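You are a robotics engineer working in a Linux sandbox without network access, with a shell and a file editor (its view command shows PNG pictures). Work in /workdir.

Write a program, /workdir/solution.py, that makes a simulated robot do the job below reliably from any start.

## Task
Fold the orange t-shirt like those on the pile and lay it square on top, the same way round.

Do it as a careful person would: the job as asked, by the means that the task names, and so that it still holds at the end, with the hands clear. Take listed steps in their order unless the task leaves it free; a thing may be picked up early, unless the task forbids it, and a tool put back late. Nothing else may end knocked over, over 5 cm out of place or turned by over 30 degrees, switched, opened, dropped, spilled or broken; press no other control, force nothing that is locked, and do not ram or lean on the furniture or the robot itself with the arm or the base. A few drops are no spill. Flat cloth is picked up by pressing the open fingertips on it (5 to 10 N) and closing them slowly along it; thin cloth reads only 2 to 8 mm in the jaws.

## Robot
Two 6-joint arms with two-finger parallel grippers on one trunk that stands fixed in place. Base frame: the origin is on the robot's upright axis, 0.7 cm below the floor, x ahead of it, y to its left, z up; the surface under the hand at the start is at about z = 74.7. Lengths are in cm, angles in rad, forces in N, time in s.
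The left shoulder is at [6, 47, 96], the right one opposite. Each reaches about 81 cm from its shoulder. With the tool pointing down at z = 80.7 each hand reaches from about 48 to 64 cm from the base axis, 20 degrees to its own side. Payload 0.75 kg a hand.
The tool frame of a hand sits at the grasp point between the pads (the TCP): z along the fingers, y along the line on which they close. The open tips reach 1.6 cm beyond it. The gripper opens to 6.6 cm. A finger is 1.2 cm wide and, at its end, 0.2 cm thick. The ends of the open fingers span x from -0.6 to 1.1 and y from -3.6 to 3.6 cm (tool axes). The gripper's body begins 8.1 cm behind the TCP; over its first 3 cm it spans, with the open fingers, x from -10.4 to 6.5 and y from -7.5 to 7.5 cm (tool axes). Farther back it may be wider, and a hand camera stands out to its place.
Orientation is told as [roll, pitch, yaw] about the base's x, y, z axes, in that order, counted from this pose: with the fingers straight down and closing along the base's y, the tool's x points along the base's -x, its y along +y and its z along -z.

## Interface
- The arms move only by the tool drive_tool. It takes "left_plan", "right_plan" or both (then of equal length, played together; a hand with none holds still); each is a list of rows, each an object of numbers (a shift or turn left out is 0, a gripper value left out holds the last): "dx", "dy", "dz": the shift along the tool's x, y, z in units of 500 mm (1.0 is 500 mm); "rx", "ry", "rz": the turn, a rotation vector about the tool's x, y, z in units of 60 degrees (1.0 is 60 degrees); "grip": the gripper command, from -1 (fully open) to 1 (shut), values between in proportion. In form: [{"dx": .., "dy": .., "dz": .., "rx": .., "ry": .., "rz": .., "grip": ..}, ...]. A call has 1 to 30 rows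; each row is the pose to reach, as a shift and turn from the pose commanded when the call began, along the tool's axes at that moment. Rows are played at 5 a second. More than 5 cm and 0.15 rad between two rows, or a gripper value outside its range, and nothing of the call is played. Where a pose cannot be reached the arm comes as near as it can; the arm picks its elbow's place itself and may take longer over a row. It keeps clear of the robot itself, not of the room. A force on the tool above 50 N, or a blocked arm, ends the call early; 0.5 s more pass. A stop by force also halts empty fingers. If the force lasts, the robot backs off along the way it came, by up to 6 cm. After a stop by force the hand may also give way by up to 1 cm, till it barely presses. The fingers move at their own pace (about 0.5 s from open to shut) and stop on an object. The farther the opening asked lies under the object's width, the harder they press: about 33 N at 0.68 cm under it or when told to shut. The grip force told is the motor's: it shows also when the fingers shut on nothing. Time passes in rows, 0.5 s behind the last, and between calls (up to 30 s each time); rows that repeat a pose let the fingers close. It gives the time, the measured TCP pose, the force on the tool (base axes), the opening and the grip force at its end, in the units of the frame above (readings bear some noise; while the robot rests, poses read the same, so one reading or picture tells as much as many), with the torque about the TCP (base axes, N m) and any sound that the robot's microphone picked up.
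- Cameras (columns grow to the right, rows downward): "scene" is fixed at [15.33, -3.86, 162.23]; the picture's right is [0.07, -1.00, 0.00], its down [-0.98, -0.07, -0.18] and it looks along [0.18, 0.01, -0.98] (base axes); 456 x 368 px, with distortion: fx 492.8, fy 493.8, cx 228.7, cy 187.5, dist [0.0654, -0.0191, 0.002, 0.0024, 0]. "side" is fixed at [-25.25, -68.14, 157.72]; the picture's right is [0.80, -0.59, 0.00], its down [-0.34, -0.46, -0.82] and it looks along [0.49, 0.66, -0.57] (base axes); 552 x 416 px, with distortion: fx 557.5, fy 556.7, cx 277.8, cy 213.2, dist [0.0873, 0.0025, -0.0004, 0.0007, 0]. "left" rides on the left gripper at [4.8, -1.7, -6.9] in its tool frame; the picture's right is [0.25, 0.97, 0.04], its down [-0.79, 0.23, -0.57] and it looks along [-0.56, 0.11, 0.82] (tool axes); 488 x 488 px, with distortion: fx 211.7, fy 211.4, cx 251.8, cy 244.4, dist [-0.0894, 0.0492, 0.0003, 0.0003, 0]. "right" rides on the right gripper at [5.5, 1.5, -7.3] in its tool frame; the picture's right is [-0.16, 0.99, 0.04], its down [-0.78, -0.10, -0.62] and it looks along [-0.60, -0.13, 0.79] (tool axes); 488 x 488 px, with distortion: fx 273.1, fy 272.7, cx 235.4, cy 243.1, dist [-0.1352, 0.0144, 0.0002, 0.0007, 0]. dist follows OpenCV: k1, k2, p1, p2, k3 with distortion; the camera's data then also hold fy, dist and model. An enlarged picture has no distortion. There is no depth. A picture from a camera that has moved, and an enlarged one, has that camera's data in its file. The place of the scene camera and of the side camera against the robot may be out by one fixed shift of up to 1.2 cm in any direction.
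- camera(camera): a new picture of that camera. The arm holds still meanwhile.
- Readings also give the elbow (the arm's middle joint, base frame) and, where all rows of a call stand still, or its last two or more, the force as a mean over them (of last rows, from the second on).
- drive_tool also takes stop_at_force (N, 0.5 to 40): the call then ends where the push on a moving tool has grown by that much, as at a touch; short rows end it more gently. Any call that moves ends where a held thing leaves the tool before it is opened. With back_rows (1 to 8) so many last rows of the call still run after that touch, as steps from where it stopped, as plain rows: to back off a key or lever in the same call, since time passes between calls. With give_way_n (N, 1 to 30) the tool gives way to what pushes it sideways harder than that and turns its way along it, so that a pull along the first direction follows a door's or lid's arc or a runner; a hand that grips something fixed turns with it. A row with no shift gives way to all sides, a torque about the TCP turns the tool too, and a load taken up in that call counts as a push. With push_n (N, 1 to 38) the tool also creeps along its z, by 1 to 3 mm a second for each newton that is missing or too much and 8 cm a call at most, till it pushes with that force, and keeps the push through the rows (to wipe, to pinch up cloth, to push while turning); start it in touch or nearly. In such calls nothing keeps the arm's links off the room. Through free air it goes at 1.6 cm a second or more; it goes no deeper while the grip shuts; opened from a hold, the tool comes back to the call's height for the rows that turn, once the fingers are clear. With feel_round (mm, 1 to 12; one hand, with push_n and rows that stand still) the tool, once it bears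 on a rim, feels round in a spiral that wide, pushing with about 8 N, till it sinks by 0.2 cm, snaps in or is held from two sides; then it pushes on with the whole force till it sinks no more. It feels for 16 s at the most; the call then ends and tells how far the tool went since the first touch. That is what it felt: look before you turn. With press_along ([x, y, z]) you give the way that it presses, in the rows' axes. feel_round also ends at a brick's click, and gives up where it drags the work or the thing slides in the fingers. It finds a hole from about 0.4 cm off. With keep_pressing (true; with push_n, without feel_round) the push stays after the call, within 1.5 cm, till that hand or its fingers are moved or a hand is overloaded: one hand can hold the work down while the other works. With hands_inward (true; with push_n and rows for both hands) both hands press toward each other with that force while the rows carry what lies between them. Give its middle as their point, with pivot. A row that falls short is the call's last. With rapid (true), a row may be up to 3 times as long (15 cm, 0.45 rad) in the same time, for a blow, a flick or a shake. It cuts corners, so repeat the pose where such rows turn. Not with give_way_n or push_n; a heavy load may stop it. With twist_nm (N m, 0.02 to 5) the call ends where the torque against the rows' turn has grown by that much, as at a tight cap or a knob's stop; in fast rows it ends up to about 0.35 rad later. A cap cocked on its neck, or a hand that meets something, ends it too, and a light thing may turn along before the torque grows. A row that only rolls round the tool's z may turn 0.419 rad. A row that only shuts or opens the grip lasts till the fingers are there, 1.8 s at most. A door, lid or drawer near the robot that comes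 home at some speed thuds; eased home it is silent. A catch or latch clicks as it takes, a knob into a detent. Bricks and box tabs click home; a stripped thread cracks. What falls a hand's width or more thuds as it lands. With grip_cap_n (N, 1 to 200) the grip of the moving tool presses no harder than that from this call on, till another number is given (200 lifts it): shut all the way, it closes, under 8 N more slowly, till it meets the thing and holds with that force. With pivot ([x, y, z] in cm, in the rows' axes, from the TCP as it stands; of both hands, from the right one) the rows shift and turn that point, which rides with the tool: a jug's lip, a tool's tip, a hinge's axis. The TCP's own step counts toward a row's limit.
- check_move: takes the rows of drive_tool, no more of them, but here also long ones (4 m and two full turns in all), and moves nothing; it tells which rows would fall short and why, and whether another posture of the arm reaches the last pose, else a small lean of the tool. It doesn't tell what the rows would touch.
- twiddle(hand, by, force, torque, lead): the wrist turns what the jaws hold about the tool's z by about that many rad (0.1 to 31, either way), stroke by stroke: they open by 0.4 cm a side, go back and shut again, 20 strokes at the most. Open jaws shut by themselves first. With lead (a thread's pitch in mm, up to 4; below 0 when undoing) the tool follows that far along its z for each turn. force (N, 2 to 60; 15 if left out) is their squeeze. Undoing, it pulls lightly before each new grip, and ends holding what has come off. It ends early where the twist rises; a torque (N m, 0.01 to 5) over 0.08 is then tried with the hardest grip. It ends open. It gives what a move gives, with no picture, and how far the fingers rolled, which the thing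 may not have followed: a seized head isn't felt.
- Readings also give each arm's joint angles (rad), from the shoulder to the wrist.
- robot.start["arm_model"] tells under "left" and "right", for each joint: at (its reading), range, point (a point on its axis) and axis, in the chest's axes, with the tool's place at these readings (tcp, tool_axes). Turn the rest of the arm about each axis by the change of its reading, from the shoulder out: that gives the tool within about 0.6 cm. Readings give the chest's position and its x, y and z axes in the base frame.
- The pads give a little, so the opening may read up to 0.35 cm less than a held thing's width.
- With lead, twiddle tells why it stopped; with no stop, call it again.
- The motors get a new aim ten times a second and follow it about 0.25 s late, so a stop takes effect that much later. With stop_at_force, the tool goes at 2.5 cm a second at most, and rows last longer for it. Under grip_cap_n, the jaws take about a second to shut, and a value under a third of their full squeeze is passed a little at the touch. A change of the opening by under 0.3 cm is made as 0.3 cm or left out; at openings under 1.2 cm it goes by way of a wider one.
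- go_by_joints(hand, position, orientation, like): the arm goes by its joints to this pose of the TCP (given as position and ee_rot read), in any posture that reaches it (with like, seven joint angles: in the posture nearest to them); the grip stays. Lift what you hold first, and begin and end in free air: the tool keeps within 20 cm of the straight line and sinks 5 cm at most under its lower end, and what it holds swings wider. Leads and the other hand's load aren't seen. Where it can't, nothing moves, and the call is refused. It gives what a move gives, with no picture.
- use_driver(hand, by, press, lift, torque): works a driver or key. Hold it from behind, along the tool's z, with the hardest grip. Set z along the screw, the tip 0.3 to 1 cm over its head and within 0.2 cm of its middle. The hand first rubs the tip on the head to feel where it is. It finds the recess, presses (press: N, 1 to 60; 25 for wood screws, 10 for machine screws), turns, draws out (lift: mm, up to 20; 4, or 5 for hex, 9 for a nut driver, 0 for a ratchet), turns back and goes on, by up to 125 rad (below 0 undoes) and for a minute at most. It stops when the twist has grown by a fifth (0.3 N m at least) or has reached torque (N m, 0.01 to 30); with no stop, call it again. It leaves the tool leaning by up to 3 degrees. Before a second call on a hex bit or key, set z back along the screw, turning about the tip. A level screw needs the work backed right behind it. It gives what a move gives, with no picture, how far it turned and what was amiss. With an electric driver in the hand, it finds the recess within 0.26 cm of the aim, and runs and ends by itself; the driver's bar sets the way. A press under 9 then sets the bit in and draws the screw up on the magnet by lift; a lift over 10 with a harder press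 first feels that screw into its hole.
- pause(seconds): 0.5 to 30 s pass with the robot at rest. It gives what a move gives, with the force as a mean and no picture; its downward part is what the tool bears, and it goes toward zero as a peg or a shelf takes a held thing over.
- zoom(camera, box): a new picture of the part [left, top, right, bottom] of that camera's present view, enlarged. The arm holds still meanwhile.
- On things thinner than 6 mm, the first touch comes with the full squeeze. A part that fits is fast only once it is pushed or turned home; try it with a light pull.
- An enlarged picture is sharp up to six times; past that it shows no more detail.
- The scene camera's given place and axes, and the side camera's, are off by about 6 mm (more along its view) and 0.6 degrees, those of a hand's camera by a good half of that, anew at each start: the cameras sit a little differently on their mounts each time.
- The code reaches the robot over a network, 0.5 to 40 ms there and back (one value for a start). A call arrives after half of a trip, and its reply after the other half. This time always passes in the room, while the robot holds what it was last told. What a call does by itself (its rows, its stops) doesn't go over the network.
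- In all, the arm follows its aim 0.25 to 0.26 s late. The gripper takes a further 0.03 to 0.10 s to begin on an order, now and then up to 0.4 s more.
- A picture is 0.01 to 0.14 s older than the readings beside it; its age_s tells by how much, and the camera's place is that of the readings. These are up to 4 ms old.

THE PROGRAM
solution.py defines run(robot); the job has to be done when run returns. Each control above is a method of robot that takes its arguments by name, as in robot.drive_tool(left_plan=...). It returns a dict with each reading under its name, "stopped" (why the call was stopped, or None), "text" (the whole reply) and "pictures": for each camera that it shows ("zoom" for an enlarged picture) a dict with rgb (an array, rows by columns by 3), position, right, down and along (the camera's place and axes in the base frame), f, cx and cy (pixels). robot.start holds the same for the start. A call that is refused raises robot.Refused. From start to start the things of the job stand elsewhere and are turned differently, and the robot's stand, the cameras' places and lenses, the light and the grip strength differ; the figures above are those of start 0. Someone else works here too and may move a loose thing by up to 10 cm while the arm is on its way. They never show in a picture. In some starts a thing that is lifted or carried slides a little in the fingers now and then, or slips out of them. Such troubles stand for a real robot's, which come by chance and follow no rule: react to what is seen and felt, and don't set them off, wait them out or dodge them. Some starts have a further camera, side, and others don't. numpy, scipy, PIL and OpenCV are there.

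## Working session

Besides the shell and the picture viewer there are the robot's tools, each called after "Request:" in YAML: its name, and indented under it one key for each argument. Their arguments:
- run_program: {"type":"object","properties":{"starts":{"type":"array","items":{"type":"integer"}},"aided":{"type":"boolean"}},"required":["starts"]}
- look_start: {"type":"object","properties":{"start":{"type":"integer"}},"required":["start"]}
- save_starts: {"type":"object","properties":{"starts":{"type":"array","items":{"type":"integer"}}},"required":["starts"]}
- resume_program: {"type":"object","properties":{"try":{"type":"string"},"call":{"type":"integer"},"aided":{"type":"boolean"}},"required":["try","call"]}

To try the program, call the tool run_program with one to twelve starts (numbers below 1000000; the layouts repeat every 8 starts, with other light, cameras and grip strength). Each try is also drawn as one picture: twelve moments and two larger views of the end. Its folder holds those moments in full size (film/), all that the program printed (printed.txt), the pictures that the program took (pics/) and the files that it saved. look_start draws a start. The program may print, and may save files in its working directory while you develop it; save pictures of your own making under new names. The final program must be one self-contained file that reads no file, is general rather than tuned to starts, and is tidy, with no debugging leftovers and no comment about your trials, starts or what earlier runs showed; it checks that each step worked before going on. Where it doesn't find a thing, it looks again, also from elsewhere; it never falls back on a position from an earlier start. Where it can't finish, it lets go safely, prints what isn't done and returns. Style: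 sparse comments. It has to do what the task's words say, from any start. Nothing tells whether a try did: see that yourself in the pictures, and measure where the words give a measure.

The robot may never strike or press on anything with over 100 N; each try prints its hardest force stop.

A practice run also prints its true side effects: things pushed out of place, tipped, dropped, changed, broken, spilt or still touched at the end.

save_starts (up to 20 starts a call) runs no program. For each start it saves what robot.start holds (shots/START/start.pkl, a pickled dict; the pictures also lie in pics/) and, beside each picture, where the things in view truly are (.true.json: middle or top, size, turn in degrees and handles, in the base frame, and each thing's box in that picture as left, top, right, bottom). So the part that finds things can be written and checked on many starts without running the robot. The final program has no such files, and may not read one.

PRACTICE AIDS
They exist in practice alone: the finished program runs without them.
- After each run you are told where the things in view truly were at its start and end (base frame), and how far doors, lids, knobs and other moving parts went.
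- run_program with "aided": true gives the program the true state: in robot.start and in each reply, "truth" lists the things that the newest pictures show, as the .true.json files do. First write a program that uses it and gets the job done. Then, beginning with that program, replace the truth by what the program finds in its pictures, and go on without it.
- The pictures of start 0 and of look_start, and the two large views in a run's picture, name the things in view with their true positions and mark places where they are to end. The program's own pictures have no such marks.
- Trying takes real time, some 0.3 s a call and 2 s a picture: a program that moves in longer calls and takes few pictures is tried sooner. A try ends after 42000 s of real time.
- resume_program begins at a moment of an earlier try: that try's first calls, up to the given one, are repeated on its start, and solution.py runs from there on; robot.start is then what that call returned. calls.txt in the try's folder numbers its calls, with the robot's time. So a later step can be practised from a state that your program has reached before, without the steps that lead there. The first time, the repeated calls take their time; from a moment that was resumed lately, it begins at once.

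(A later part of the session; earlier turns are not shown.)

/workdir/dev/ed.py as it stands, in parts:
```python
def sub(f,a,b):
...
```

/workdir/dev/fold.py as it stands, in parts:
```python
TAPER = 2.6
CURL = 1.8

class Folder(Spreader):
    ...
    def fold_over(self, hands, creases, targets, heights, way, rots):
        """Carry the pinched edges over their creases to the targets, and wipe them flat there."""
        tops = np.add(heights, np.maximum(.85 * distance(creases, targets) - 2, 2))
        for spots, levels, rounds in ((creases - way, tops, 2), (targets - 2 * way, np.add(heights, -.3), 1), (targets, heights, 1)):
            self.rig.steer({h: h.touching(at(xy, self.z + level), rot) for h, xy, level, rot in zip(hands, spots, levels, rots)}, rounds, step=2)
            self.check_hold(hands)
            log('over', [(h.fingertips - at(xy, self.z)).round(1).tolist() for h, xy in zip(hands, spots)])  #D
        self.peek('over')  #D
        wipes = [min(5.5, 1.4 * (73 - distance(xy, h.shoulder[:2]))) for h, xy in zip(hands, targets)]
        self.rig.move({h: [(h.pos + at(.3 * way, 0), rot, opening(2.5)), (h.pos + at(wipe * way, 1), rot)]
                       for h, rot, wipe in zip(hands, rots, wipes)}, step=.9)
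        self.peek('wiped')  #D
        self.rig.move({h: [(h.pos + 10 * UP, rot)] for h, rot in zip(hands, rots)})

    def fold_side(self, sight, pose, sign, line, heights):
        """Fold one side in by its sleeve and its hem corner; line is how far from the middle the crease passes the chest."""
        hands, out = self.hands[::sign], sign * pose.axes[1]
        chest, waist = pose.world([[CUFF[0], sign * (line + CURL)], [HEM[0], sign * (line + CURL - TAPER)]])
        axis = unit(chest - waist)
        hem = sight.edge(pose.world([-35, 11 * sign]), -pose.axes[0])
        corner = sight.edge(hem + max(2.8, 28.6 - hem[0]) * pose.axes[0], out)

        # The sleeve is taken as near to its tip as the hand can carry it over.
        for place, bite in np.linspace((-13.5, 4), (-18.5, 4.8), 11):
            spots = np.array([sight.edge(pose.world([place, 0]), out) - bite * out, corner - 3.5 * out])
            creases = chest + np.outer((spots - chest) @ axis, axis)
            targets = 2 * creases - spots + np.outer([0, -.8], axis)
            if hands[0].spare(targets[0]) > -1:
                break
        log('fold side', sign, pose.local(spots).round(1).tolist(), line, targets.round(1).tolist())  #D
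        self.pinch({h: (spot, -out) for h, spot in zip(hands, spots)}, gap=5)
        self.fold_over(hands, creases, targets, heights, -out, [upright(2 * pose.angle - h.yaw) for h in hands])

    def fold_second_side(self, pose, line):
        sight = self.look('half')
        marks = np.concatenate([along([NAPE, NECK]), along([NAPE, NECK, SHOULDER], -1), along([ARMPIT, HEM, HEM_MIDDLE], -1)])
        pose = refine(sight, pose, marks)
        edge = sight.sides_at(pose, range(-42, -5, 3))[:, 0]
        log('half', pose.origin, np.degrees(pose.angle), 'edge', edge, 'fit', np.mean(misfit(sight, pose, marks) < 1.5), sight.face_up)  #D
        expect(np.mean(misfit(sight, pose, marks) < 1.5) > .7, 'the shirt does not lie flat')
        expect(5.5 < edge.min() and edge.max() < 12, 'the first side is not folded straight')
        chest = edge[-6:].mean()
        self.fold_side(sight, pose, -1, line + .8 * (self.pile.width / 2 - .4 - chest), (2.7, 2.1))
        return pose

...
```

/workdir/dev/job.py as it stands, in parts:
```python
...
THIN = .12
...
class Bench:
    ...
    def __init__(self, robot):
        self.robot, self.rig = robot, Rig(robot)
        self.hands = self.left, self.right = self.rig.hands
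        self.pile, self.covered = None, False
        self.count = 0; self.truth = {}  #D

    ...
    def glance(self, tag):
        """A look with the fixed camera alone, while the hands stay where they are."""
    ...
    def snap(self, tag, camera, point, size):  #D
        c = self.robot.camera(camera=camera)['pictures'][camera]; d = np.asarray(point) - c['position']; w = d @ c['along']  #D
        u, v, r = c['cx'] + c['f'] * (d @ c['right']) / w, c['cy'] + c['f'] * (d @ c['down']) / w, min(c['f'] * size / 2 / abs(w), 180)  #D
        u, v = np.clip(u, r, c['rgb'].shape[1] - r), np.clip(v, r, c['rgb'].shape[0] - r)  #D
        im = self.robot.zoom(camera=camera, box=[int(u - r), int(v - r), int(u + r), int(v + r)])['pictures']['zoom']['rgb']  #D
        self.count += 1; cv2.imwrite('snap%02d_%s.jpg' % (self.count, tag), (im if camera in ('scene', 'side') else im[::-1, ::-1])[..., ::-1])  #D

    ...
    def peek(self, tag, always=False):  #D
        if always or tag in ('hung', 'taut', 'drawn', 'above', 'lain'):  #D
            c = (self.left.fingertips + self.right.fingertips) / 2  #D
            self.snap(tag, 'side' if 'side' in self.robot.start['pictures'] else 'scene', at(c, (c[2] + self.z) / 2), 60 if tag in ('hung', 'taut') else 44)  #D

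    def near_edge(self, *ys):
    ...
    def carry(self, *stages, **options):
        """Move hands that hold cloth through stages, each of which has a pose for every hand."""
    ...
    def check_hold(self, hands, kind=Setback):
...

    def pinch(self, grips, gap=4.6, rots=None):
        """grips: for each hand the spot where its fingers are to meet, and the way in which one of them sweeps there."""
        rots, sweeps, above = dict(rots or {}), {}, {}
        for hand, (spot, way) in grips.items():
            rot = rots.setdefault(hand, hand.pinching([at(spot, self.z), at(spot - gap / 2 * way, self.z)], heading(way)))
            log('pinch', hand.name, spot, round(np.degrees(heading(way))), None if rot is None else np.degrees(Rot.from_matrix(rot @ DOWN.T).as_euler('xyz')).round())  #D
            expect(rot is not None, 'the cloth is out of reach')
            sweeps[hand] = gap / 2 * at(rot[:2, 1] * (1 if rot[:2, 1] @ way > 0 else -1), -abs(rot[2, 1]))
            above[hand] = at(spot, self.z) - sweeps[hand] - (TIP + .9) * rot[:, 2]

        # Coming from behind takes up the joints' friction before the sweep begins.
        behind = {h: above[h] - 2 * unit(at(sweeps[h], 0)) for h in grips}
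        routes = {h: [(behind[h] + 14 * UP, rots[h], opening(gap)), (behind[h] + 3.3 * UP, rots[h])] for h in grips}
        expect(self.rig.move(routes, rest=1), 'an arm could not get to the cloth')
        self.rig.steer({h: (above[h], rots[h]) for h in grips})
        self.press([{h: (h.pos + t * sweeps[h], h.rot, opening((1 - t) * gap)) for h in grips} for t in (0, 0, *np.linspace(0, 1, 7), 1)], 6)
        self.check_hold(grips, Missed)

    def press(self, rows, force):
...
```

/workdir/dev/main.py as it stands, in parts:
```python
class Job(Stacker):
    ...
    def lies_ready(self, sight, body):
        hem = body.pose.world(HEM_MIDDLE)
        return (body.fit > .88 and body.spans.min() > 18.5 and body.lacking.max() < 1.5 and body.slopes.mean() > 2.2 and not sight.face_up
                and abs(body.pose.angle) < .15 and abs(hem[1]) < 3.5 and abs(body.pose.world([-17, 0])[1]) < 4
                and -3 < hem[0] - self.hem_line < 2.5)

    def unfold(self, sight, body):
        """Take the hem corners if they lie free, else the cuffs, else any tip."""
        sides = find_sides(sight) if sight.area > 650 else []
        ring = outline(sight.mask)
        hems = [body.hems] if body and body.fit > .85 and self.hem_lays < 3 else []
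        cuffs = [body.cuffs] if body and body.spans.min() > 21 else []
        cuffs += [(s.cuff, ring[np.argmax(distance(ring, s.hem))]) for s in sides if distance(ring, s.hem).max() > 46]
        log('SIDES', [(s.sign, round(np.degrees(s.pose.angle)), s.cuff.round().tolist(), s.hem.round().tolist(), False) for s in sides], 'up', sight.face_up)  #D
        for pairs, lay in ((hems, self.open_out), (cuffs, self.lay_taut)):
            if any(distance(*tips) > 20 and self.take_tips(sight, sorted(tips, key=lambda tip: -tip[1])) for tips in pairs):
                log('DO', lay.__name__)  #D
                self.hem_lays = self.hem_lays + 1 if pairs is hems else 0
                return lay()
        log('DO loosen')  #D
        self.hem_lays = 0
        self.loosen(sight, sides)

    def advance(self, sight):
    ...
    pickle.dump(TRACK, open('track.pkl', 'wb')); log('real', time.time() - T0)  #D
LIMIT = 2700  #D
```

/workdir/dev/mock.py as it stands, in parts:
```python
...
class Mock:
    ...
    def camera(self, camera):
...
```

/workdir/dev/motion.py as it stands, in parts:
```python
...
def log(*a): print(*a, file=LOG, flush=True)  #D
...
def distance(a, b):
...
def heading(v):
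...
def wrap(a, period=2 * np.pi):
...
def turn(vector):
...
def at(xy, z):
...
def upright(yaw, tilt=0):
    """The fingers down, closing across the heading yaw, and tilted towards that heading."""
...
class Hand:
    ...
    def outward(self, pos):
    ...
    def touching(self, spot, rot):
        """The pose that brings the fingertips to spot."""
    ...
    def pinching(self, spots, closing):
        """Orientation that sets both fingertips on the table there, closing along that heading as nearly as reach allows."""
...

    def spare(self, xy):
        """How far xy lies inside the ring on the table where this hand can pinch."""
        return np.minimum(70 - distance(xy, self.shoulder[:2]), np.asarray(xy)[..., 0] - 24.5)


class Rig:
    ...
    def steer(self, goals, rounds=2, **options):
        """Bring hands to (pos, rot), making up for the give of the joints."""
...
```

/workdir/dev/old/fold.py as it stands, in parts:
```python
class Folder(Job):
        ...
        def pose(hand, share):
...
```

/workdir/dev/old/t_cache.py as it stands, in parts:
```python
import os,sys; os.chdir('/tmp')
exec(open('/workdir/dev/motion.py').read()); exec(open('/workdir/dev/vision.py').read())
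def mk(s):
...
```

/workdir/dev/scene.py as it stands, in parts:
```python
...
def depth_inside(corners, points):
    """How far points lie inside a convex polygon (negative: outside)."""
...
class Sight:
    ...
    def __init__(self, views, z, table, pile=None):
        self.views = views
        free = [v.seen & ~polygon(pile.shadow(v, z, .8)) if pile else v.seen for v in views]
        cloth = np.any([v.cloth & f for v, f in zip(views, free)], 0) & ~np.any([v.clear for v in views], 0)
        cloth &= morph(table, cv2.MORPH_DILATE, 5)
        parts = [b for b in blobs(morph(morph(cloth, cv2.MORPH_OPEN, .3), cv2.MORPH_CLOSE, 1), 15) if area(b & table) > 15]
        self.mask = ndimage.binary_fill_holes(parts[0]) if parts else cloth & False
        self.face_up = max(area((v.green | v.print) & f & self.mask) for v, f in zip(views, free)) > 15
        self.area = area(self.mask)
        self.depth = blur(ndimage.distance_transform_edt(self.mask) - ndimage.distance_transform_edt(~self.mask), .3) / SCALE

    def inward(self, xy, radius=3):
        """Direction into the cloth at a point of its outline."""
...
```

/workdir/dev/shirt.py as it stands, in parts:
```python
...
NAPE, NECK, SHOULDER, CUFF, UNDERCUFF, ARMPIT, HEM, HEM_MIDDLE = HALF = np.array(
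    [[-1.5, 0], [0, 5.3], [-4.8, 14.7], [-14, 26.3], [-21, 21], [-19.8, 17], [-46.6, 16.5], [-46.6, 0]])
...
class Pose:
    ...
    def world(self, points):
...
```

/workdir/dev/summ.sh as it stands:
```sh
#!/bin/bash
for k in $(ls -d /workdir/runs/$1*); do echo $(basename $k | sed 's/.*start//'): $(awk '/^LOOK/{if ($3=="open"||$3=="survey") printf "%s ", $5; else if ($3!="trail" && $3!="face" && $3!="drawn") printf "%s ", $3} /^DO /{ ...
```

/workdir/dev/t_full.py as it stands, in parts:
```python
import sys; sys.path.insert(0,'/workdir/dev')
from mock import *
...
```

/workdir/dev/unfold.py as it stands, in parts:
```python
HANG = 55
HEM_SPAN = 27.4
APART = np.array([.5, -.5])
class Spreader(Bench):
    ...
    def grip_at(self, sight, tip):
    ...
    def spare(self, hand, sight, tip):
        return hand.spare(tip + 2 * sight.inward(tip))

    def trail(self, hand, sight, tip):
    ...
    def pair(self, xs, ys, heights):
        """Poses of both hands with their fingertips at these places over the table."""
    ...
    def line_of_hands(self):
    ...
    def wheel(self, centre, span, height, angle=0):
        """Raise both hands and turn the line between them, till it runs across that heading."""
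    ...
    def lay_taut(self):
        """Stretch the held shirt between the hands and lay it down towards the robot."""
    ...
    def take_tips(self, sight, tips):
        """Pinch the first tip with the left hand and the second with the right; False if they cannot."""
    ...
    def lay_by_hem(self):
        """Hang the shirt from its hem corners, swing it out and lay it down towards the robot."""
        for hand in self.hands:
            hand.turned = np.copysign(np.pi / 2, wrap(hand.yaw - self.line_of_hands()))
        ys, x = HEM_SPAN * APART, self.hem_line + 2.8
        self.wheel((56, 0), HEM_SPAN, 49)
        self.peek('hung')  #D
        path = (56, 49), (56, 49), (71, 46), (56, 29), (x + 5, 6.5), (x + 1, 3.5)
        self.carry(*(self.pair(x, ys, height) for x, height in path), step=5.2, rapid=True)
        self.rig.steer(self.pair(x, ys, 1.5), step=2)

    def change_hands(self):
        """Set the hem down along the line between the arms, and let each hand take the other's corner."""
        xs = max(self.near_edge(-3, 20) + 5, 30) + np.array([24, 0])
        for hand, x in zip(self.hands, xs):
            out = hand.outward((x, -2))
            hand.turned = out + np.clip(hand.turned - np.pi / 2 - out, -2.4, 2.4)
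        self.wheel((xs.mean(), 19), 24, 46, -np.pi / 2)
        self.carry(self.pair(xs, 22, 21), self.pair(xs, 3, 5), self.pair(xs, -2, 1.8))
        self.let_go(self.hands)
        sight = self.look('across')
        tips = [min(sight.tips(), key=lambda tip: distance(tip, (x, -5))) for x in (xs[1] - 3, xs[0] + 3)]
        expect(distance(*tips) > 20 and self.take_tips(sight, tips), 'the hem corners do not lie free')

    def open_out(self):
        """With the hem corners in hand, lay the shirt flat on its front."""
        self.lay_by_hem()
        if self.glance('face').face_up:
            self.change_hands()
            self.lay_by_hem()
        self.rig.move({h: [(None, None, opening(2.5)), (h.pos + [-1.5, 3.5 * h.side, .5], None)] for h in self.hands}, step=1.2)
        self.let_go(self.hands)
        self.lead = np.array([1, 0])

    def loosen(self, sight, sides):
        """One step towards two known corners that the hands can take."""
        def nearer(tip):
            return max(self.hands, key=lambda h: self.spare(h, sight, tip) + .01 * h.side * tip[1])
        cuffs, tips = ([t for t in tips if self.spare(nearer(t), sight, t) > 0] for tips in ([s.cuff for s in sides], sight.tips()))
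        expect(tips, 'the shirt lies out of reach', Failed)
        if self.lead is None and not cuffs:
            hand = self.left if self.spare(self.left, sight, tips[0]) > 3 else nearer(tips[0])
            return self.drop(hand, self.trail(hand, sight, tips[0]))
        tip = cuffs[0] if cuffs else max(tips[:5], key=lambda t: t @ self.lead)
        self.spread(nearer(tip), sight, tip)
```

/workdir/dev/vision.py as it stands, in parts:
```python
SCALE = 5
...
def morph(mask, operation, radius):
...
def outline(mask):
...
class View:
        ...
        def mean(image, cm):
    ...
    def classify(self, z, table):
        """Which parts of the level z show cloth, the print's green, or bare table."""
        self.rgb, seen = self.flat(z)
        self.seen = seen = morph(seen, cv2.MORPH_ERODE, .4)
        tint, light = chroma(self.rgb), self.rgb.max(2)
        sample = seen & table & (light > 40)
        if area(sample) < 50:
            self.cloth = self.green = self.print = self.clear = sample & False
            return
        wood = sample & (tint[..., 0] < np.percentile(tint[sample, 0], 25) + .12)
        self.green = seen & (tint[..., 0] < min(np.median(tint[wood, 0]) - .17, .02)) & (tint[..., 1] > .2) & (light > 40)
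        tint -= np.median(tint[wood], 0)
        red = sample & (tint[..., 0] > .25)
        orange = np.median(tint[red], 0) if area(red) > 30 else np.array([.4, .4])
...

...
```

```bash
cd /workdir/dev; python3 - <<'E'
import sys; sys.path.insert(0,'/workdir/dev')
from ed import sub
sub('vision.py',"self.green = seen & (tint[..., 0] < min(np.median(tint[wood, 0]) - .17, .02)) & (tint[..., 1] > .2) & (light > 40)","self.green = sample & (tint[..., 0] < min(np.median(tint[wood, 0]) - .15, .02)) & (tint[..., 1] > .35)")
sub('scene.py',"cloth &= morph(table, cv2.MORPH_DILATE, 5)","cloth &= morph(table, cv2.MORPH_DILATE, 6)")
# misses
sub('job.py',"self.pile, self.covered = None, False\n","self.pile, self.covered, self.misses = None, False, []\n")
sub('job.py',"""            rot = rots.setdefault(hand, hand.pinching([at(spot, self.z), at(spot - gap / 2 * way, self.z)], heading(way)))
""","""            rot = rots.setdefault(hand, self.pinch_rot(hand, spot, way))
""")
sub('job.py',"""    def pinch(self, grips,""","""    def pinch_rot(self, hand, spot, way):
        return hand.pinching([at(spot, self.z), at(spot - 2.6 * way, self.z)], heading(way))

    def pinch(self, grips,""")
sub('job.py',"        self.check_hold(grips, Missed)\n","        self.misses += [spot for hand, (spot, _) in grips.items() if hand.gap <= THIN]\n        self.check_hold(grips, Missed)\n")
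sub('unfold.py',"""        return hand.spare(tip + 2 * sight.inward(tip))
""","""        \"\"\"How well the hand gets to a tip; negative if it cannot pinch there, or has missed there twice.\"\"\"
        spot, way = self.grip_at(sight, tip)
        hopeless = depth_inside(self.table, spot) < 1.5 or sum(distance(spot, miss) < 3 for miss in self.misses) > 1
        return -1 if hopeless or self.pinch_rot(hand, spot, way) is None else 71 - distance(spot, hand.shoulder[:2])
""")
sub('unfold.py',"""        ys, x = HEM_SPAN * APART, self.hem_line + 2.8
        self.wheel((56, 0), HEM_SPAN, 49)
        self.peek('hung')  #D
        path = (56, 49), (56, 49), (71, 46), (56, 29), (x + 5, 6.5), (x + 1, 3.5)
        self.carry(*(self.pair(x, ys, height) for x, height in path), step=5.2, rapid=True)
        self.rig.steer(self.pair(x, ys, 1.5), step=2)
""","""        x = self.hem_line + 2.8
        self.wheel((54, 0), HEM_SPAN + 1.5, 52)
        self.peek('hung')  #D
        path = (54, 52), (54, 52), (69.5, 49.5), (57.5, 32.5), (x + 5, 6.5), (x + 1, 3.5)
        self.carry(*(self.pair(x, (HEM_SPAN + .03 * height) * APART, height) for x, height in path), step=5.3, rapid=True)
        self.rig.steer(self.pair(x, HEM_SPAN * APART, 1.5), step=2)
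""")
sub('unfold.py',"HEM_SPAN = 27.4","HEM_SPAN = 28")
sub('unfold.py',"""        xs = max(self.near_edge(-3, 20) + 5, 30) + np.array([24, 0])
        for hand, x in zip(self.hands, xs):
            out = hand.outward((x, -2))
            hand.turned = out + np.clip(hand.turned - np.pi / 2 - out, -2.4, 2.4)
        self.wheel((xs.mean(), 19), 24, 46, -np.pi / 2)
""","""        xs = np.array([54, max(self.near_edge(-3, 20) + 5, 30)])
        for hand, x in zip(self.hands, xs):
            out = hand.outward((x, -2))
            hand.turned = out + np.clip(np.copysign(np.pi / 2, wrap(hand.yaw - self.line_of_hands())) - np.pi / 2 - out, -2.4, 2.4)
        self.wheel((xs.mean(), 19), np.ptp(xs), 46, -np.pi / 2)
""")
sub('unfold.py',"""    def open_out(self):
        \"\"\"With the hem corners in hand, lay the shirt flat on its front.\"\"\"
        self.lay_by_hem()
        if self.glance('face').face_up:
""","""    def open_out(self, face_up):
        \"\"\"With the hem corners in hand, lay the shirt flat on its front.\"\"\"
        if not face_up:
            self.lay_by_hem()
        if face_up or self.glance('face').face_up:
""")
sub('unfold.py',"""        cuffs, tips = ([t for t in tips if self.spare(nearer(t), sight, t) > 0] for tips in ([s.cuff for s in sides], sight.tips()))
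""","""

        def handy(tips):
            return [tip for tip in tips if self.spare(nearer(tip), sight, tip) > 0]
        cuffs, tips = handy(side.cuff for side in sides), handy(sight.tips()) or handy(outline(sight.mask)[::4 * SCALE])
"""[1:])
sub('motion.py','''
    def spare(self, xy):
        """How far xy lies inside the ring on the table where this hand can pinch."""
        return np.minimum(70 - distance(xy, self.shoulder[:2]), np.asarray(xy)[..., 0] - 24.5)
''','')
sub('main.py',"""        for pairs, lay in ((hems, self.open_out), (cuffs, self.lay_taut)):
            if any(distance(*tips) > 20 and self.take_tips(sight, sorted(tips, key=lambda tip: -tip[1])) for tips in pairs):
                log('DO', lay.__name__)  #D
                self.hem_lays = self.hem_lays + 1 if pairs is hems else 0
                return lay()
        log('DO loosen')  #D
        self.hem_lays = 0
        self.loosen(sight, sides)
""","""
        def take(pairs):
            return any(distance(*tips) > 20 and self.take_tips(sight, sorted(tips, key=lambda tip: -tip[1])) for tips in pairs)
        lays, self.hem_lays = self.hem_lays, 0
        if take(hems):
            log('DO open_out')  #D
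            wrong_face = sight.face_up and abs(body.pose.angle) < 1.2 and sight.area > 1350
            self.open_out(wrong_face)
            self.hem_lays = 1 if wrong_face else lays + 1
        elif take(cuffs):
            log('DO lay_taut')  #D
            self.lay_taut()
        else:
            log('DO loosen')  #D
            self.loosen(sight, sides)
        self.misses = []
""")
sub('main.py',"body.spans.min() > 18.5 and body.lacking.max() < 1.5 and body.slopes.mean() > 2.2 and not sight.face_up","body.spans.min() > 18.5 and collar_free and not sight.face_up")
sub('main.py',"        hem = body.pose.world(HEM_MIDDLE)\n","        hem = body.pose.world(HEM_MIDDLE)\n        collar_free = body.slopes.mean() - 2 * max(0, body.lacking.max() - 1) > 3.2 - self.hem_lays\n")
# folds
sub('fold.py',"""        tops = np.add(heights, np.maximum(.85 * distance(creases, targets) - 2, 2))
        for spots, levels, rounds in ((creases - way, tops, 2), (targets - 2 * way, np.add(heights, -.3), 1), (targets, heights, 1)):
            self.rig.steer({h: h.touching(at(xy, self.z + level), rot) for h, xy, level, rot in zip(hands, spots, levels, rots)}, rounds, step=2)
""","""        for share, rounds in ((1, 2), (.35, 1), (0, 1)):
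            spots, levels = targets + share * (creases - targets), heights + share * (.85 * distance(creases, targets) + .3)
            self.rig.steer({h: h.touching(at(xy, self.z + level), rot) for h, xy, level, rot in zip(hands, spots, levels, rots)}, rounds, step=2)
""")
sub('fold.py',"wipes = [min(5.5,","wipes = [min(5,")
sub('fold.py',"(h.pos + at(wipe * way, 1), rot)]","(h.pos + at(wipe * way, .6), rot)]")
sub('fold.py',"TAPER = 2.6\nCURL = 1.8","TAPER = 2.4\nCURL = 1.7")
sub('fold.py',"""np.linspace((-13.5, 4), (-18.5, 4.8), 11)""","""np.linspace((-12.5, 3.4), (-18.5, 4.8), 13)""")
sub('fold.py',"""np.outer([0, -.8], axis)
            if hands[0].spare(targets[0]) > -1:""","""np.outer([-.5, -.8], axis)
            if distance(targets[0], hands[0].shoulder[:2]) < 70.5:""")
sub('fold.py',"""        self.fold_over(hands, creases, targets, heights, -out, [upright(2 * pose.angle - h.yaw) for h in hands])
""","""        sleeve_rot, hem_rot = (upright(2 * pose.angle - h.yaw, tilt) for h, tilt in zip(hands, (.5, 0)))
        self.fold_over(hands, creases, targets, heights, -out, [sleeve_rot, turn(.45 * sign * at(axis, 0)) @ hem_rot])
""")
sub('fold.py',"edge.max() < 12","edge.max() < 13")
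sub('job.py',"        self.count += 1; cv2.imwrite('snap","        t = next((t for t in r_.get('truth') or [] if 'own_corners' in t), None); t and log(' snap', tag, t['own_corners'], t['neck'], [h.gap for h in self.hands])  #D\n        self.count += 1; cv2.imwrite('snap")
sub('job.py',"c = self.robot.camera(camera=camera)['pictures'][camera];","r_ = self.robot.camera(camera=camera); c = r_['pictures'][camera];")
sub('job.py',"('hung', 'taut', 'drawn', 'above', 'lain')","('hung', 'lifted', 'above', 'half', 'lain')")
sub('main.py',"LIMIT = 2700","LIMIT = 3300")
E
./build.sh motion vision scene shirt job unfold fold stack main; python3 t_full.py 25
```

```text
1431 ../solution.py
layout 2
layout 5
```

Request:
run_program:
  starts: [64,65,66,67,68,69,70,71,74,77,78,79]
  aided: true

```text
start 64: the program ran to its end; ended at 745 s after 881 calls; force stops 0; side effects: none; picture: runs/040_start64/film.png
truly, at the start (base frame, cm): orange t-shirt middle [36.0, -4.8, 77.7], its own corners (two of the hem, then the upper outer ends) [[29.8, -14.2, 75.1], [33.1, -11.2, 75.5], [38.4, -14.7, 74.8], [31.3, 5.5, 74.8]], the middle of its top edge [42.5, -12.8, 74.9], 20% lying open; folded orange t-shirt middle [49.4, -36.4, 79.6]; folded orange t-shirt middle [49.6, -36.9, 77.6]; folded orange t-shirt middle [49.8, -36.1, 75.7]
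truly, at the end (base frame, cm): orange t-shirt middle [51.0, 2.8, 75.2], its own corners (two of the hem, then the upper outer ends) [[27.6, -13.6, 75.1], [27.6, 16.8, 78.1], [64.0, 18.0, 76.6], [67.7, -13.8, 76.5]], the middle of its top edge [71.4, 4.9, 74.9], 86% lying open; folded orange t-shirt middle [49.5, -40.8, 79.3]; folded orange t-shirt middle [49.7, -40.7, 77.4]; folded orange t-shirt middle [50.2, -39.7, 75.6]
Not done: the shirt is not folded

start 65: the program ran to its end; ended at 456 s after 470 calls; force stops 0; side effects: tee pile was pushed out of place; picture: runs/040_start65/film.png
truly, at the start (base frame, cm): orange t-shirt middle [43.9, 1.9, 77.3], its own corners (two of the hem, then the upper outer ends) [[42.5, -13.1, 75.9], [45.7, -8.1, 75.0], [44.4, -4.9, 74.8], [36.4, 12.9, 74.8]], the middle of its top edge [54.6, 3.9, 75.9], 23% lying open; folded orange t-shirt middle [48.4, -26.4, 79.7]; folded orange t-shirt middle [48.0, -26.9, 77.6]; folded orange t-shirt middle [48.8, -26.7, 75.7]
truly, at the end (base frame, cm): orange t-shirt middle [39.1, 20.6, 76.2], its own corners (two of the hem, then the upper outer ends) [[43.0, 30.9, 75.1], [33.7, 33.2, 76.1], [36.1, 20.1, 76.2], [48.6, 20.1, 76.8]], the middle of its top edge [42.5, 32.4, 74.9], 28% lying open
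Not done: out of time

start 66: the program ran to its end; ended at 407 s after 398 calls; force stops 0; side effects: tee pile was pushed out of place; picture: runs/040_start66/film.png
truly, at the start (base frame, cm): orange t-shirt middle [48.5, 8.8, 76.8], its own corners (two of the hem, then the upper outer ends) [[40.3, 12.6, 73.9], [44.9, 7.5, 73.8], [47.3, 2.6, 73.8], [38.9, 19.5, 73.8]], the middle of its top edge [59.2, 7.5, 75.0], 19% lying open; folded orange t-shirt middle [41.8, -33.2, 78.6]; folded orange t-shirt middle [42.2, -33.7, 76.6]; folded orange t-shirt middle [42.1, -32.8, 74.7]
truly, at the end (base frame, cm): orange t-shirt middle [53.2, 1.8, 74.3], its own corners (two of the hem, then the upper outer ends) [[29.1, -14.4, 76.3], [28.8, 18.1, 74.2], [62.4, 23.7, 73.8], [65.4, -14.4, 73.8]], the middle of its top edge [68.8, 3.0, 73.9], 85% lying open; folded orange t-shirt middle [42.4, -40.5, 78.3]; folded orange t-shirt middle [42.7, -40.5, 76.3]; folded orange t-shirt middle [43.3, -39.5, 74.6]
Not done: out of time

start 67: the program ran to its end; ended at 747 s after 874 calls; force stops 0; side effects: none; picture: runs/040_start67/film.png
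truly, at the start (base frame, cm): orange t-shirt middle [43.2, -4.4, 77.4], its own corners (two of the hem, then the upper outer ends) [[35.9, -6.6, 74.2], [41.8, -4.7, 75.2], [45.5, -12.7, 74.1], [37.5, 5.4, 74.1]], the middle of its top edge [54.5, -9.6, 74.7], 17% lying open; folded orange t-shirt middle [47.0, -44.6, 78.9]; folded orange t-shirt middle [46.4, -44.7, 76.9]; folded orange t-shirt middle [47.1, -45.1, 74.9]
truly, at the end (base frame, cm): orange t-shirt middle [51.3, 2.7, 74.5], its own corners (two of the hem, then the upper outer ends) [[27.3, -15.6, 75.1], [26.4, 16.0, 74.9], [63.5, 16.7, 76.1], [65.2, -20.9, 75.4]], the middle of its top edge [72.8, 6.0, 74.5], 90% lying open; folded orange t-shirt middle [47.0, -44.6, 78.9]; folded orange t-shirt middle [46.4, -44.7, 76.9]; folded orange t-shirt middle [47.1, -45.1, 74.9]
Not done: the shirt is not folded

start 68: the program ran to its end; ended at 412 s after 426 calls; force stops 0; side effects: none; picture: runs/040_start68/film.png
truly, at the start (base frame, cm): orange t-shirt middle [45.6, -8.2, 76.7], its own corners (two of the hem, then the upper outer ends) [[37.5, -8.2, 74.1], [39.8, -16.2, 74.3], [44.6, -17.0, 74.0], [40.2, 1.5, 74.0]], the middle of its top edge [56.5, -9.6, 75.2], 20% lying open; folded orange t-shirt middle [38.6, -38.0, 78.9]; folded orange t-shirt middle [39.0, -38.4, 76.8]; folded orange t-shirt middle [38.9, -37.6, 74.9]
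truly, at the end (base frame, cm): orange t-shirt middle [38.7, 15.2, 75.4], its own corners (two of the hem, then the upper outer ends) [[43.5, 1.3, 74.3], [38.6, 13.8, 74.3], [37.8, 33.3, 77.2], [35.8, -7.2, 74.8]], the middle of its top edge [44.1, 14.4, 76.2], 34% lying open; folded orange t-shirt middle [38.9, -41.4, 78.4]; folded orange t-shirt middle [39.3, -41.0, 76.5]; folded orange t-shirt middle [39.8, -40.0, 74.8]
Not done: out of time

start 69: the program ran to its end; ended at 321 s after 320 calls; force stops 0; side effects: tee pile tipped; tee pile was pushed out of place; tee pile was pushed out of place; tee pile was pushed out of place; picture: runs/040_start69/film.png
truly, at the start (base frame, cm): orange t-shirt middle [46.9, 9.9, 76.9], its own corners (two of the hem, then the upper outer ends) [[41.6, 13.6, 74.0], [47.7, 13.1, 75.9], [52.3, 3.9, 73.9], [41.3, 17.0, 73.9]], the middle of its top edge [58.8, 10.7, 74.0], 20% lying open; folded orange t-shirt middle [53.8, -19.8, 78.7]; folded orange t-shirt middle [53.7, -20.4, 76.7]; folded orange t-shirt middle [54.3, -19.7, 74.8]
truly, at the end (base frame, cm): orange t-shirt middle [38.9, 6.1, 74.4], its own corners (two of the hem, then the upper outer ends) [[44.1, 14.1, 74.4], [34.9, 29.5, 76.3], [62.2, 14.2, 73.9], [23.6, -18.2, 74.8]], the middle of its top edge [50.8, -10.6, 74.0], 71% lying open; folded orange t-shirt middle [35.6, -32.5, 75.2]; folded orange t-shirt middle [55.6, -41.9, 76.4]
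Not done: out of time

start 70: the program ran to its end; ended at 341 s after 335 calls; force stops 0; side effects: tee pile was pushed out of place; picture: runs/040_start70/film.png
truly, at the start (base frame, cm): orange t-shirt middle [45.7, 2.9, 76.5], its own corners (two of the hem, then the upper outer ends) [[43.1, -0.5, 74.3], [47.3, -4.7, 78.2], [45.1, -8.5, 73.4], [38.2, 10.2, 73.4]], the middle of its top edge [55.0, 0.5, 74.3], 17% lying open; folded orange t-shirt middle [50.9, -34.5, 78.2]; folded orange t-shirt middle [51.0, -35.1, 76.2]; folded orange t-shirt middle [51.3, -34.3, 74.2]
truly, at the end (base frame, cm): orange t-shirt middle [51.6, -1.1, 73.8], its own corners (two of the hem, then the upper outer ends) [[25.9, -18.1, 74.4], [27.6, 13.8, 74.2], [66.2, 21.7, 74.6], [60.4, -25.4, 73.8]], the middle of its top edge [71.6, -1.4, 73.7], 90% lying open; folded orange t-shirt middle [50.9, -40.4, 77.9]; folded orange t-shirt middle [51.0, -40.5, 75.9]; folded orange t-shirt middle [51.6, -39.5, 74.1]
Not done: out of time

start 71: the program ran to its end; ended at 734 s after 831 calls; force stops 0; side effects: none; picture: runs/040_start71/film.png
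truly, at the start (base frame, cm): orange t-shirt middle [39.3, 1.6, 76.5], its own corners (two of the hem, then the upper outer ends) [[33.2, 1.2, 73.3], [40.7, -3.5, 73.6], [42.7, -4.0, 73.3], [35.6, 7.8, 73.3]], the middle of its top edge [49.4, -0.1, 73.3], 17% lying open; folded orange t-shirt middle [42.7, -45.1, 78.1]; folded orange t-shirt middle [42.9, -45.6, 76.1]; folded orange t-shirt middle [43.0, -44.8, 74.1]
truly, at the end (base frame, cm): orange t-shirt middle [50.2, -0.8, 73.7], its own corners (two of the hem, then the upper outer ends) [[28.6, -14.6, 76.7], [27.1, 14.7, 74.3], [60.5, 22.7, 73.6], [60.7, -26.5, 74.3]], the middle of its top edge [72.3, -2.2, 73.5], 88% lying open; folded orange t-shirt middle [42.7, -45.1, 78.1]; folded orange t-shirt middle [42.9, -45.6, 76.1]; folded orange t-shirt middle [43.0, -44.8, 74.1]
Not done: out of time

start 74: the program ran to its end; ended at 377 s after 365 calls; force stops 0; side effects: tee pile was pushed out of place; picture: runs/040_start74/film.png
truly, at the start (base frame, cm): orange t-shirt middle [48.5, 8.8, 76.8], its own corners (two of the hem, then the upper outer ends) [[40.3, 12.6, 73.9], [44.9, 7.5, 73.8], [47.3, 2.6, 73.8], [38.9, 19.5, 73.8]], the middle of its top edge [59.2, 7.5, 75.0], 19% lying open; folded orange t-shirt middle [41.8, -33.2, 78.6]; folded orange t-shirt middle [42.2, -33.7, 76.6]; folded orange t-shirt middle [42.1, -32.8, 74.7]
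truly, at the end (base frame, cm): orange t-shirt middle [52.8, 1.3, 74.2], its own corners (two of the hem, then the upper outer ends) [[27.6, -14.1, 75.1], [29.5, 17.5, 74.0], [66.4, 17.2, 73.8], [67.3, -13.6, 75.2]], the middle of its top edge [73.8, 1.3, 73.9], 89% lying open; folded orange t-shirt middle [42.2, -41.1, 78.3]; folded orange t-shirt middle [42.6, -41.0, 76.3]; folded orange t-shirt middle [43.1, -39.9, 74.6]
Not done: out of time

start 77: the program ran to its end; ended at 368 s after 357 calls; force stops 0; side effects: tee pile was pushed out of place; picture: runs/040_start77/film.png
truly, at the start (base frame, cm): orange t-shirt middle [46.9, 9.9, 76.9], its own corners (two of the hem, then the upper outer ends) [[41.6, 13.6, 74.0], [47.7, 13.1, 75.9], [52.3, 3.9, 73.9], [41.3, 17.0, 73.9]], the middle of its top edge [58.8, 10.7, 74.0], 20% lying open; folded orange t-shirt middle [53.8, -19.8, 78.7]; folded orange t-shirt middle [53.7, -20.4, 76.7]; folded orange t-shirt middle [54.3, -19.7, 74.8]
truly, at the end (base frame, cm): orange t-shirt middle [38.8, -0.2, 74.4], its own corners (two of the hem, then the upper outer ends) [[62.3, -14.4, 74.0], [58.5, 16.7, 74.0], [29.9, 24.5, 73.9], [28.5, -22.9, 75.7]], the middle of its top edge [36.3, -1.6, 74.4], 70% lying open; folded orange t-shirt middle [53.6, -40.1, 78.4]; folded orange t-shirt middle [53.7, -39.7, 76.5]; folded orange t-shirt middle [54.3, -38.5, 74.7]
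Not done: out of time

start 78: the program ran to its end; ended at 750 s after 890 calls; force stops 0; side effects: tee pile was pushed out of place; picture: runs/040_start78/film.png
truly, at the start (base frame, cm): orange t-shirt middle [45.7, 2.9, 76.5], its own corners (two of the hem, then the upper outer ends) [[43.1, -0.5, 74.3], [47.3, -4.7, 78.2], [45.1, -8.5, 73.4], [38.2, 10.2, 73.4]], the middle of its top edge [55.0, 0.5, 74.3], 17% lying open; folded orange t-shirt middle [50.9, -34.5, 78.2]; folded orange t-shirt middle [51.0, -35.1, 76.2]; folded orange t-shirt middle [51.3, -34.3, 74.2]
truly, at the end (base frame, cm): orange t-shirt middle [50.1, 0.6, 73.7], its own corners (two of the hem, then the upper outer ends) [[26.9, -14.8, 74.5], [25.9, 15.2, 74.3], [62.8, 16.7, 73.9], [61.8, -24.6, 74.8]], the middle of its top edge [71.6, 2.1, 73.4], 91% lying open; folded orange t-shirt middle [50.6, -40.4, 77.9]; folded orange t-shirt middle [50.8, -40.4, 75.9]; folded orange t-shirt middle [51.4, -39.3, 74.1]
Not done: the shirt is not folded

start 79: the program ran to its end; ended at 732 s after 864 calls; force stops 0; side effects: none; picture: runs/040_start79/film.png
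truly, at the start (base frame, cm): orange t-shirt middle [39.3, 1.6, 76.5], its own corners (two of the hem, then the upper outer ends) [[33.2, 1.2, 73.3], [40.7, -3.5, 73.6], [42.7, -4.0, 73.3], [35.6, 7.8, 73.3]], the middle of its top edge [49.4, -0.1, 73.3], 17% lying open; folded orange t-shirt middle [42.7, -45.1, 78.1]; folded orange t-shirt middle [42.9, -45.6, 76.1]; folded orange t-shirt middle [43.0, -44.8, 74.1]
truly, at the end (base frame, cm): orange t-shirt middle [51.4, 0.7, 73.7], its own corners (two of the hem, then the upper outer ends) [[27.5, -16.3, 74.0], [26.0, 14.8, 74.2], [58.4, 19.3, 73.3], [65.2, -13.0, 73.3]], the middle of its top edge [72.5, 1.9, 73.4], 88% lying open; folded orange t-shirt middle [42.7, -45.1, 78.1]; folded orange t-shirt middle [42.9, -45.6, 76.1]; folded orange t-shirt middle [43.0, -44.8, 74.1]
Not done: the shirt is not folded
```

```bash
cd /workdir/dev; ./summ.sh 040
```

```text
64: 300 room L 583 L 596 L 1206 C 1234 H 1592 fold [SETBACK an arm could not get to the cloth] 1591 fold [SETBACK an arm could not get to the cloth] 1591 fold [SETBACK an arm could not get to the cloth] 1591 fold [SETBACK an arm could not get to the cloth] 1592 fold [SETBACK an arm could not get to the cloth] 1591 fold [SETBACK an arm could not get to the cloth] 1593 fold [SETBACK an arm could not get to the cloth] 1594 fold [SETBACK an arm could not get to the cloth] 1592 fold [SETBACK an arm could not get to the cloth] 1592 fold [SETBACK an arm could not get to the cloth] 1593 fold [SETBACK an arm could not get to the cloth] 1594 fold [SETBACK an arm could not get to the cloth] 1592 fold [SETBACK an arm could not get to the cloth] 1592 fold [SETBACK an arm could not get to the cloth] 1593 fold [SETBACK an arm could not get to the cloth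] 1592 fold [SETBACK an arm could not get to the cloth] 1592 fold [SETBACK an arm could not get to the cloth] 1593 fold [SETBACK an arm could not get to the cloth] 1593 fold [SETBACK an arm could not get to the cloth] 1591 fold [SETBACK an arm could not get to the cloth] 1594 fold [SETBACK an arm could not get to the cloth] 1592 fold [SETBACK an arm could not get to the cloth] 1592 fold [SETBACK an arm could not get to the cloth] 1593 fold [SETBACK an arm could not get to the cloth] 1591 fold [SETBACK an arm could not get to the cloth] 1593 [FAILED the shirt is not folded] 52min
65: 377 room L 632 L 1245 C 1284 H across 1709 H 1704 fold [SETBACK a hand has no hold of the cloth] 1645 fold half strip packet packet [SETBACK the shirt is not folded to size] 491 [FAILED out of time] 64min
66: 330 room L 545 L 1377 C 1225 H across [SETBACK an arm could not get to the cloth] 804 L 980 L 1205 H across 1562 [FAILED out of time] 62min
67: 277 L 530 L 1044 L 1222 H 1680 H across 1672 fold [SETBACK an arm could not get to the cloth] 1672 fold [SETBACK an arm could not get to the cloth] 1673 fold [SETBACK an arm could not get to the cloth] 1674 fold [SETBACK an arm could not get to the cloth] 1673 fold [SETBACK an arm could not get to the cloth] 1672 fold [SETBACK an arm could not get to the cloth] 1671 fold [SETBACK an arm could not get to the cloth] 1672 fold [SETBACK an arm could not get to the cloth] 1675 fold [SETBACK an arm could not get to the cloth] 1674 fold [SETBACK an arm could not get to the cloth] 1672 fold [SETBACK an arm could not get to the cloth] 1673 fold [SETBACK an arm could not get to the cloth] 1670 fold [SETBACK an arm could not get to the cloth] 1675 fold [SETBACK an arm could not get to the cloth] 1673 fold [SETBACK an arm could not get to the cloth] 1672 fold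 [SETBACK an arm could not get to the cloth] 1674 fold [SETBACK an arm could not get to the cloth] 1675 fold [SETBACK an arm could not get to the cloth] 1674 fold [SETBACK an arm could not get to the cloth] 1673 fold [SETBACK an arm could not get to the cloth] 1673 fold [SETBACK an arm could not get to the cloth] 1674 fold [SETBACK an arm could not get to the cloth] 1674 fold [SETBACK an arm could not get to the cloth] 1672 fold [SETBACK an arm could not get to the cloth] 1672 fold [SETBACK an arm could not get to the cloth] 1673 [FAILED the shirt is not folded] 53min
68: 327 room room room L [SETBACK a hand has no hold of the cloth] 325 L 534 L 1061 C 1260 H across [SETBACK a hand has no hold of the cloth] 822 L 570 L [SETBACK a hand has no hold of the cloth] 430 L 597 [FAILED out of time] 59min
69: 316 room L 503 L 1385 H 1720 C 1623 room C 628 L 1308 [FAILED out of time] 59min
70: 270 room L 668 L 860 L 969 L 1029 C 1258 H 1636 H 1650 [FAILED out of time] 57min
71: 256 L [SETBACK a hand has no hold of the cloth] 269 L [SETBACK a hand has no hold of the cloth] 298 L 422 L 977 L 1275 [SETBACK a hand has no hold of the cloth] 1267 H 1512 H 1600 fold [SETBACK an arm could not get to the cloth] 1600 fold [SETBACK an arm could not get to the cloth] 1600 fold [SETBACK an arm could not get to the cloth] 1600 fold [SETBACK an arm could not get to the cloth] 1602 fold [SETBACK an arm could not get to the cloth] 1599 fold [SETBACK an arm could not get to the cloth] 1600 fold [SETBACK an arm could not get to the cloth] 1600 fold [SETBACK an arm could not get to the cloth] 1601 fold [SETBACK an arm could not get to the cloth] 1601 fold [SETBACK an arm could not get to the cloth] 1601 fold [SETBACK an arm could not get to the cloth] 1601 fold [SETBACK an arm could not get to the cloth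] 1599 fold [SETBACK an arm could not get to the cloth] 1599 fold [SETBACK an arm could not get to the cloth] 1600 fold [SETBACK an arm could not get to the cloth] 1601 fold [SETBACK an arm could not get to the cloth] 1601 fold [SETBACK an arm could not get to the cloth] 1601 fold [SETBACK an arm could not get to the cloth] 1602 fold [SETBACK an arm could not get to the cloth] 1599 fold [SETBACK an arm could not get to the cloth] 1600 fold [SETBACK an arm could not get to the cloth] 1599 [FAILED out of time] 55min
74: 326 room L 548 L 1028 L 1100 C 1088 L 1191 C 1230 H across 1616 [FAILED out of time] 59min
77: 306 room L 546 L 1217 H across [SETBACK a hand has no hold of the cloth] 905 L 405 L 977 L 1183 C 1264 [FAILED out of time] 59min
78: 277 room L 582 L 1601 H 1574 H across 1693 fold [SETBACK an arm could not get to the cloth] 1693 fold [SETBACK an arm could not get to the cloth] 1694 fold [SETBACK an arm could not get to the cloth] 1697 fold [SETBACK an arm could not get to the cloth] 1696 fold [SETBACK an arm could not get to the cloth] 1696 fold [SETBACK an arm could not get to the cloth] 1692 fold [SETBACK an arm could not get to the cloth] 1694 fold [SETBACK an arm could not get to the cloth] 1696 fold [SETBACK an arm could not get to the cloth] 1692 fold [SETBACK an arm could not get to the cloth] 1693 fold [SETBACK an arm could not get to the cloth] 1693 fold [SETBACK an arm could not get to the cloth] 1695 fold [SETBACK an arm could not get to the cloth] 1694 fold [SETBACK an arm could not get to the cloth] 1697 fold [SETBACK an arm could not get to the cloth] 1694 fold [SETBACK an arm could not get to the cloth] 1694 fold [SETBACK an arm could not get to the cloth] 1694 fold [SETBACK an arm could not get to the cloth] 1695 fold [SETBACK an arm could not get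 to the cloth] 1695 fold [SETBACK an arm could not get to the cloth] 1695 fold [SETBACK an arm could not get to the cloth] 1695 fold [SETBACK an arm could not get to the cloth] 1694 fold [SETBACK an arm could not get to the cloth] 1695 fold [SETBACK an arm could not get to the cloth] 1695 fold [SETBACK an arm could not get to the cloth] 1694 fold [SETBACK an arm could not get to the cloth] 1695 [FAILED the shirt is not folded] 43min
79: 266 L 751 L 1231 C 1290 H across 1655 fold [SETBACK an arm could not get to the cloth] 1657 fold [SETBACK an arm could not get to the cloth] 1655 fold [SETBACK an arm could not get to the cloth] 1655 fold [SETBACK an arm could not get to the cloth] 1655 fold [SETBACK an arm could not get to the cloth] 1656 fold [SETBACK an arm could not get to the cloth] 1655 fold [SETBACK an arm could not get to the cloth] 1655 fold [SETBACK an arm could not get to the cloth] 1655 fold [SETBACK an arm could not get to the cloth] 1657 fold [SETBACK an arm could not get to the cloth] 1656 fold [SETBACK an arm could not get to the cloth] 1658 fold [SETBACK an arm could not get to the cloth] 1657 fold [SETBACK an arm could not get to the cloth] 1655 fold [SETBACK an arm could not get to the cloth] 1656 fold [SETBACK an arm could not get to the cloth] 1655 fold [SETBACK an arm could not get to the cloth] 1656 fold [SETBACK an arm could not get to the cloth] 1655 fold [SETBACK an arm could not get to the cloth] 1655 fold [SETBACK an arm could not get to the cloth] 1655 fold [SETBACK an arm could not get to the cloth] 1655 fold [SETBACK an arm could not get to the cloth] 1654 fold [SETBACK an arm could not get to the cloth] 1654 fold [SETBACK an arm could not get to the cloth] 1655 fold [SETBACK an arm could not get to the cloth] 1656 fold [SETBACK an arm could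 not get to the cloth] 1656 fold [SETBACK an arm could not get to the cloth] 1655 [FAILED the shirt is not folded] 48min
```

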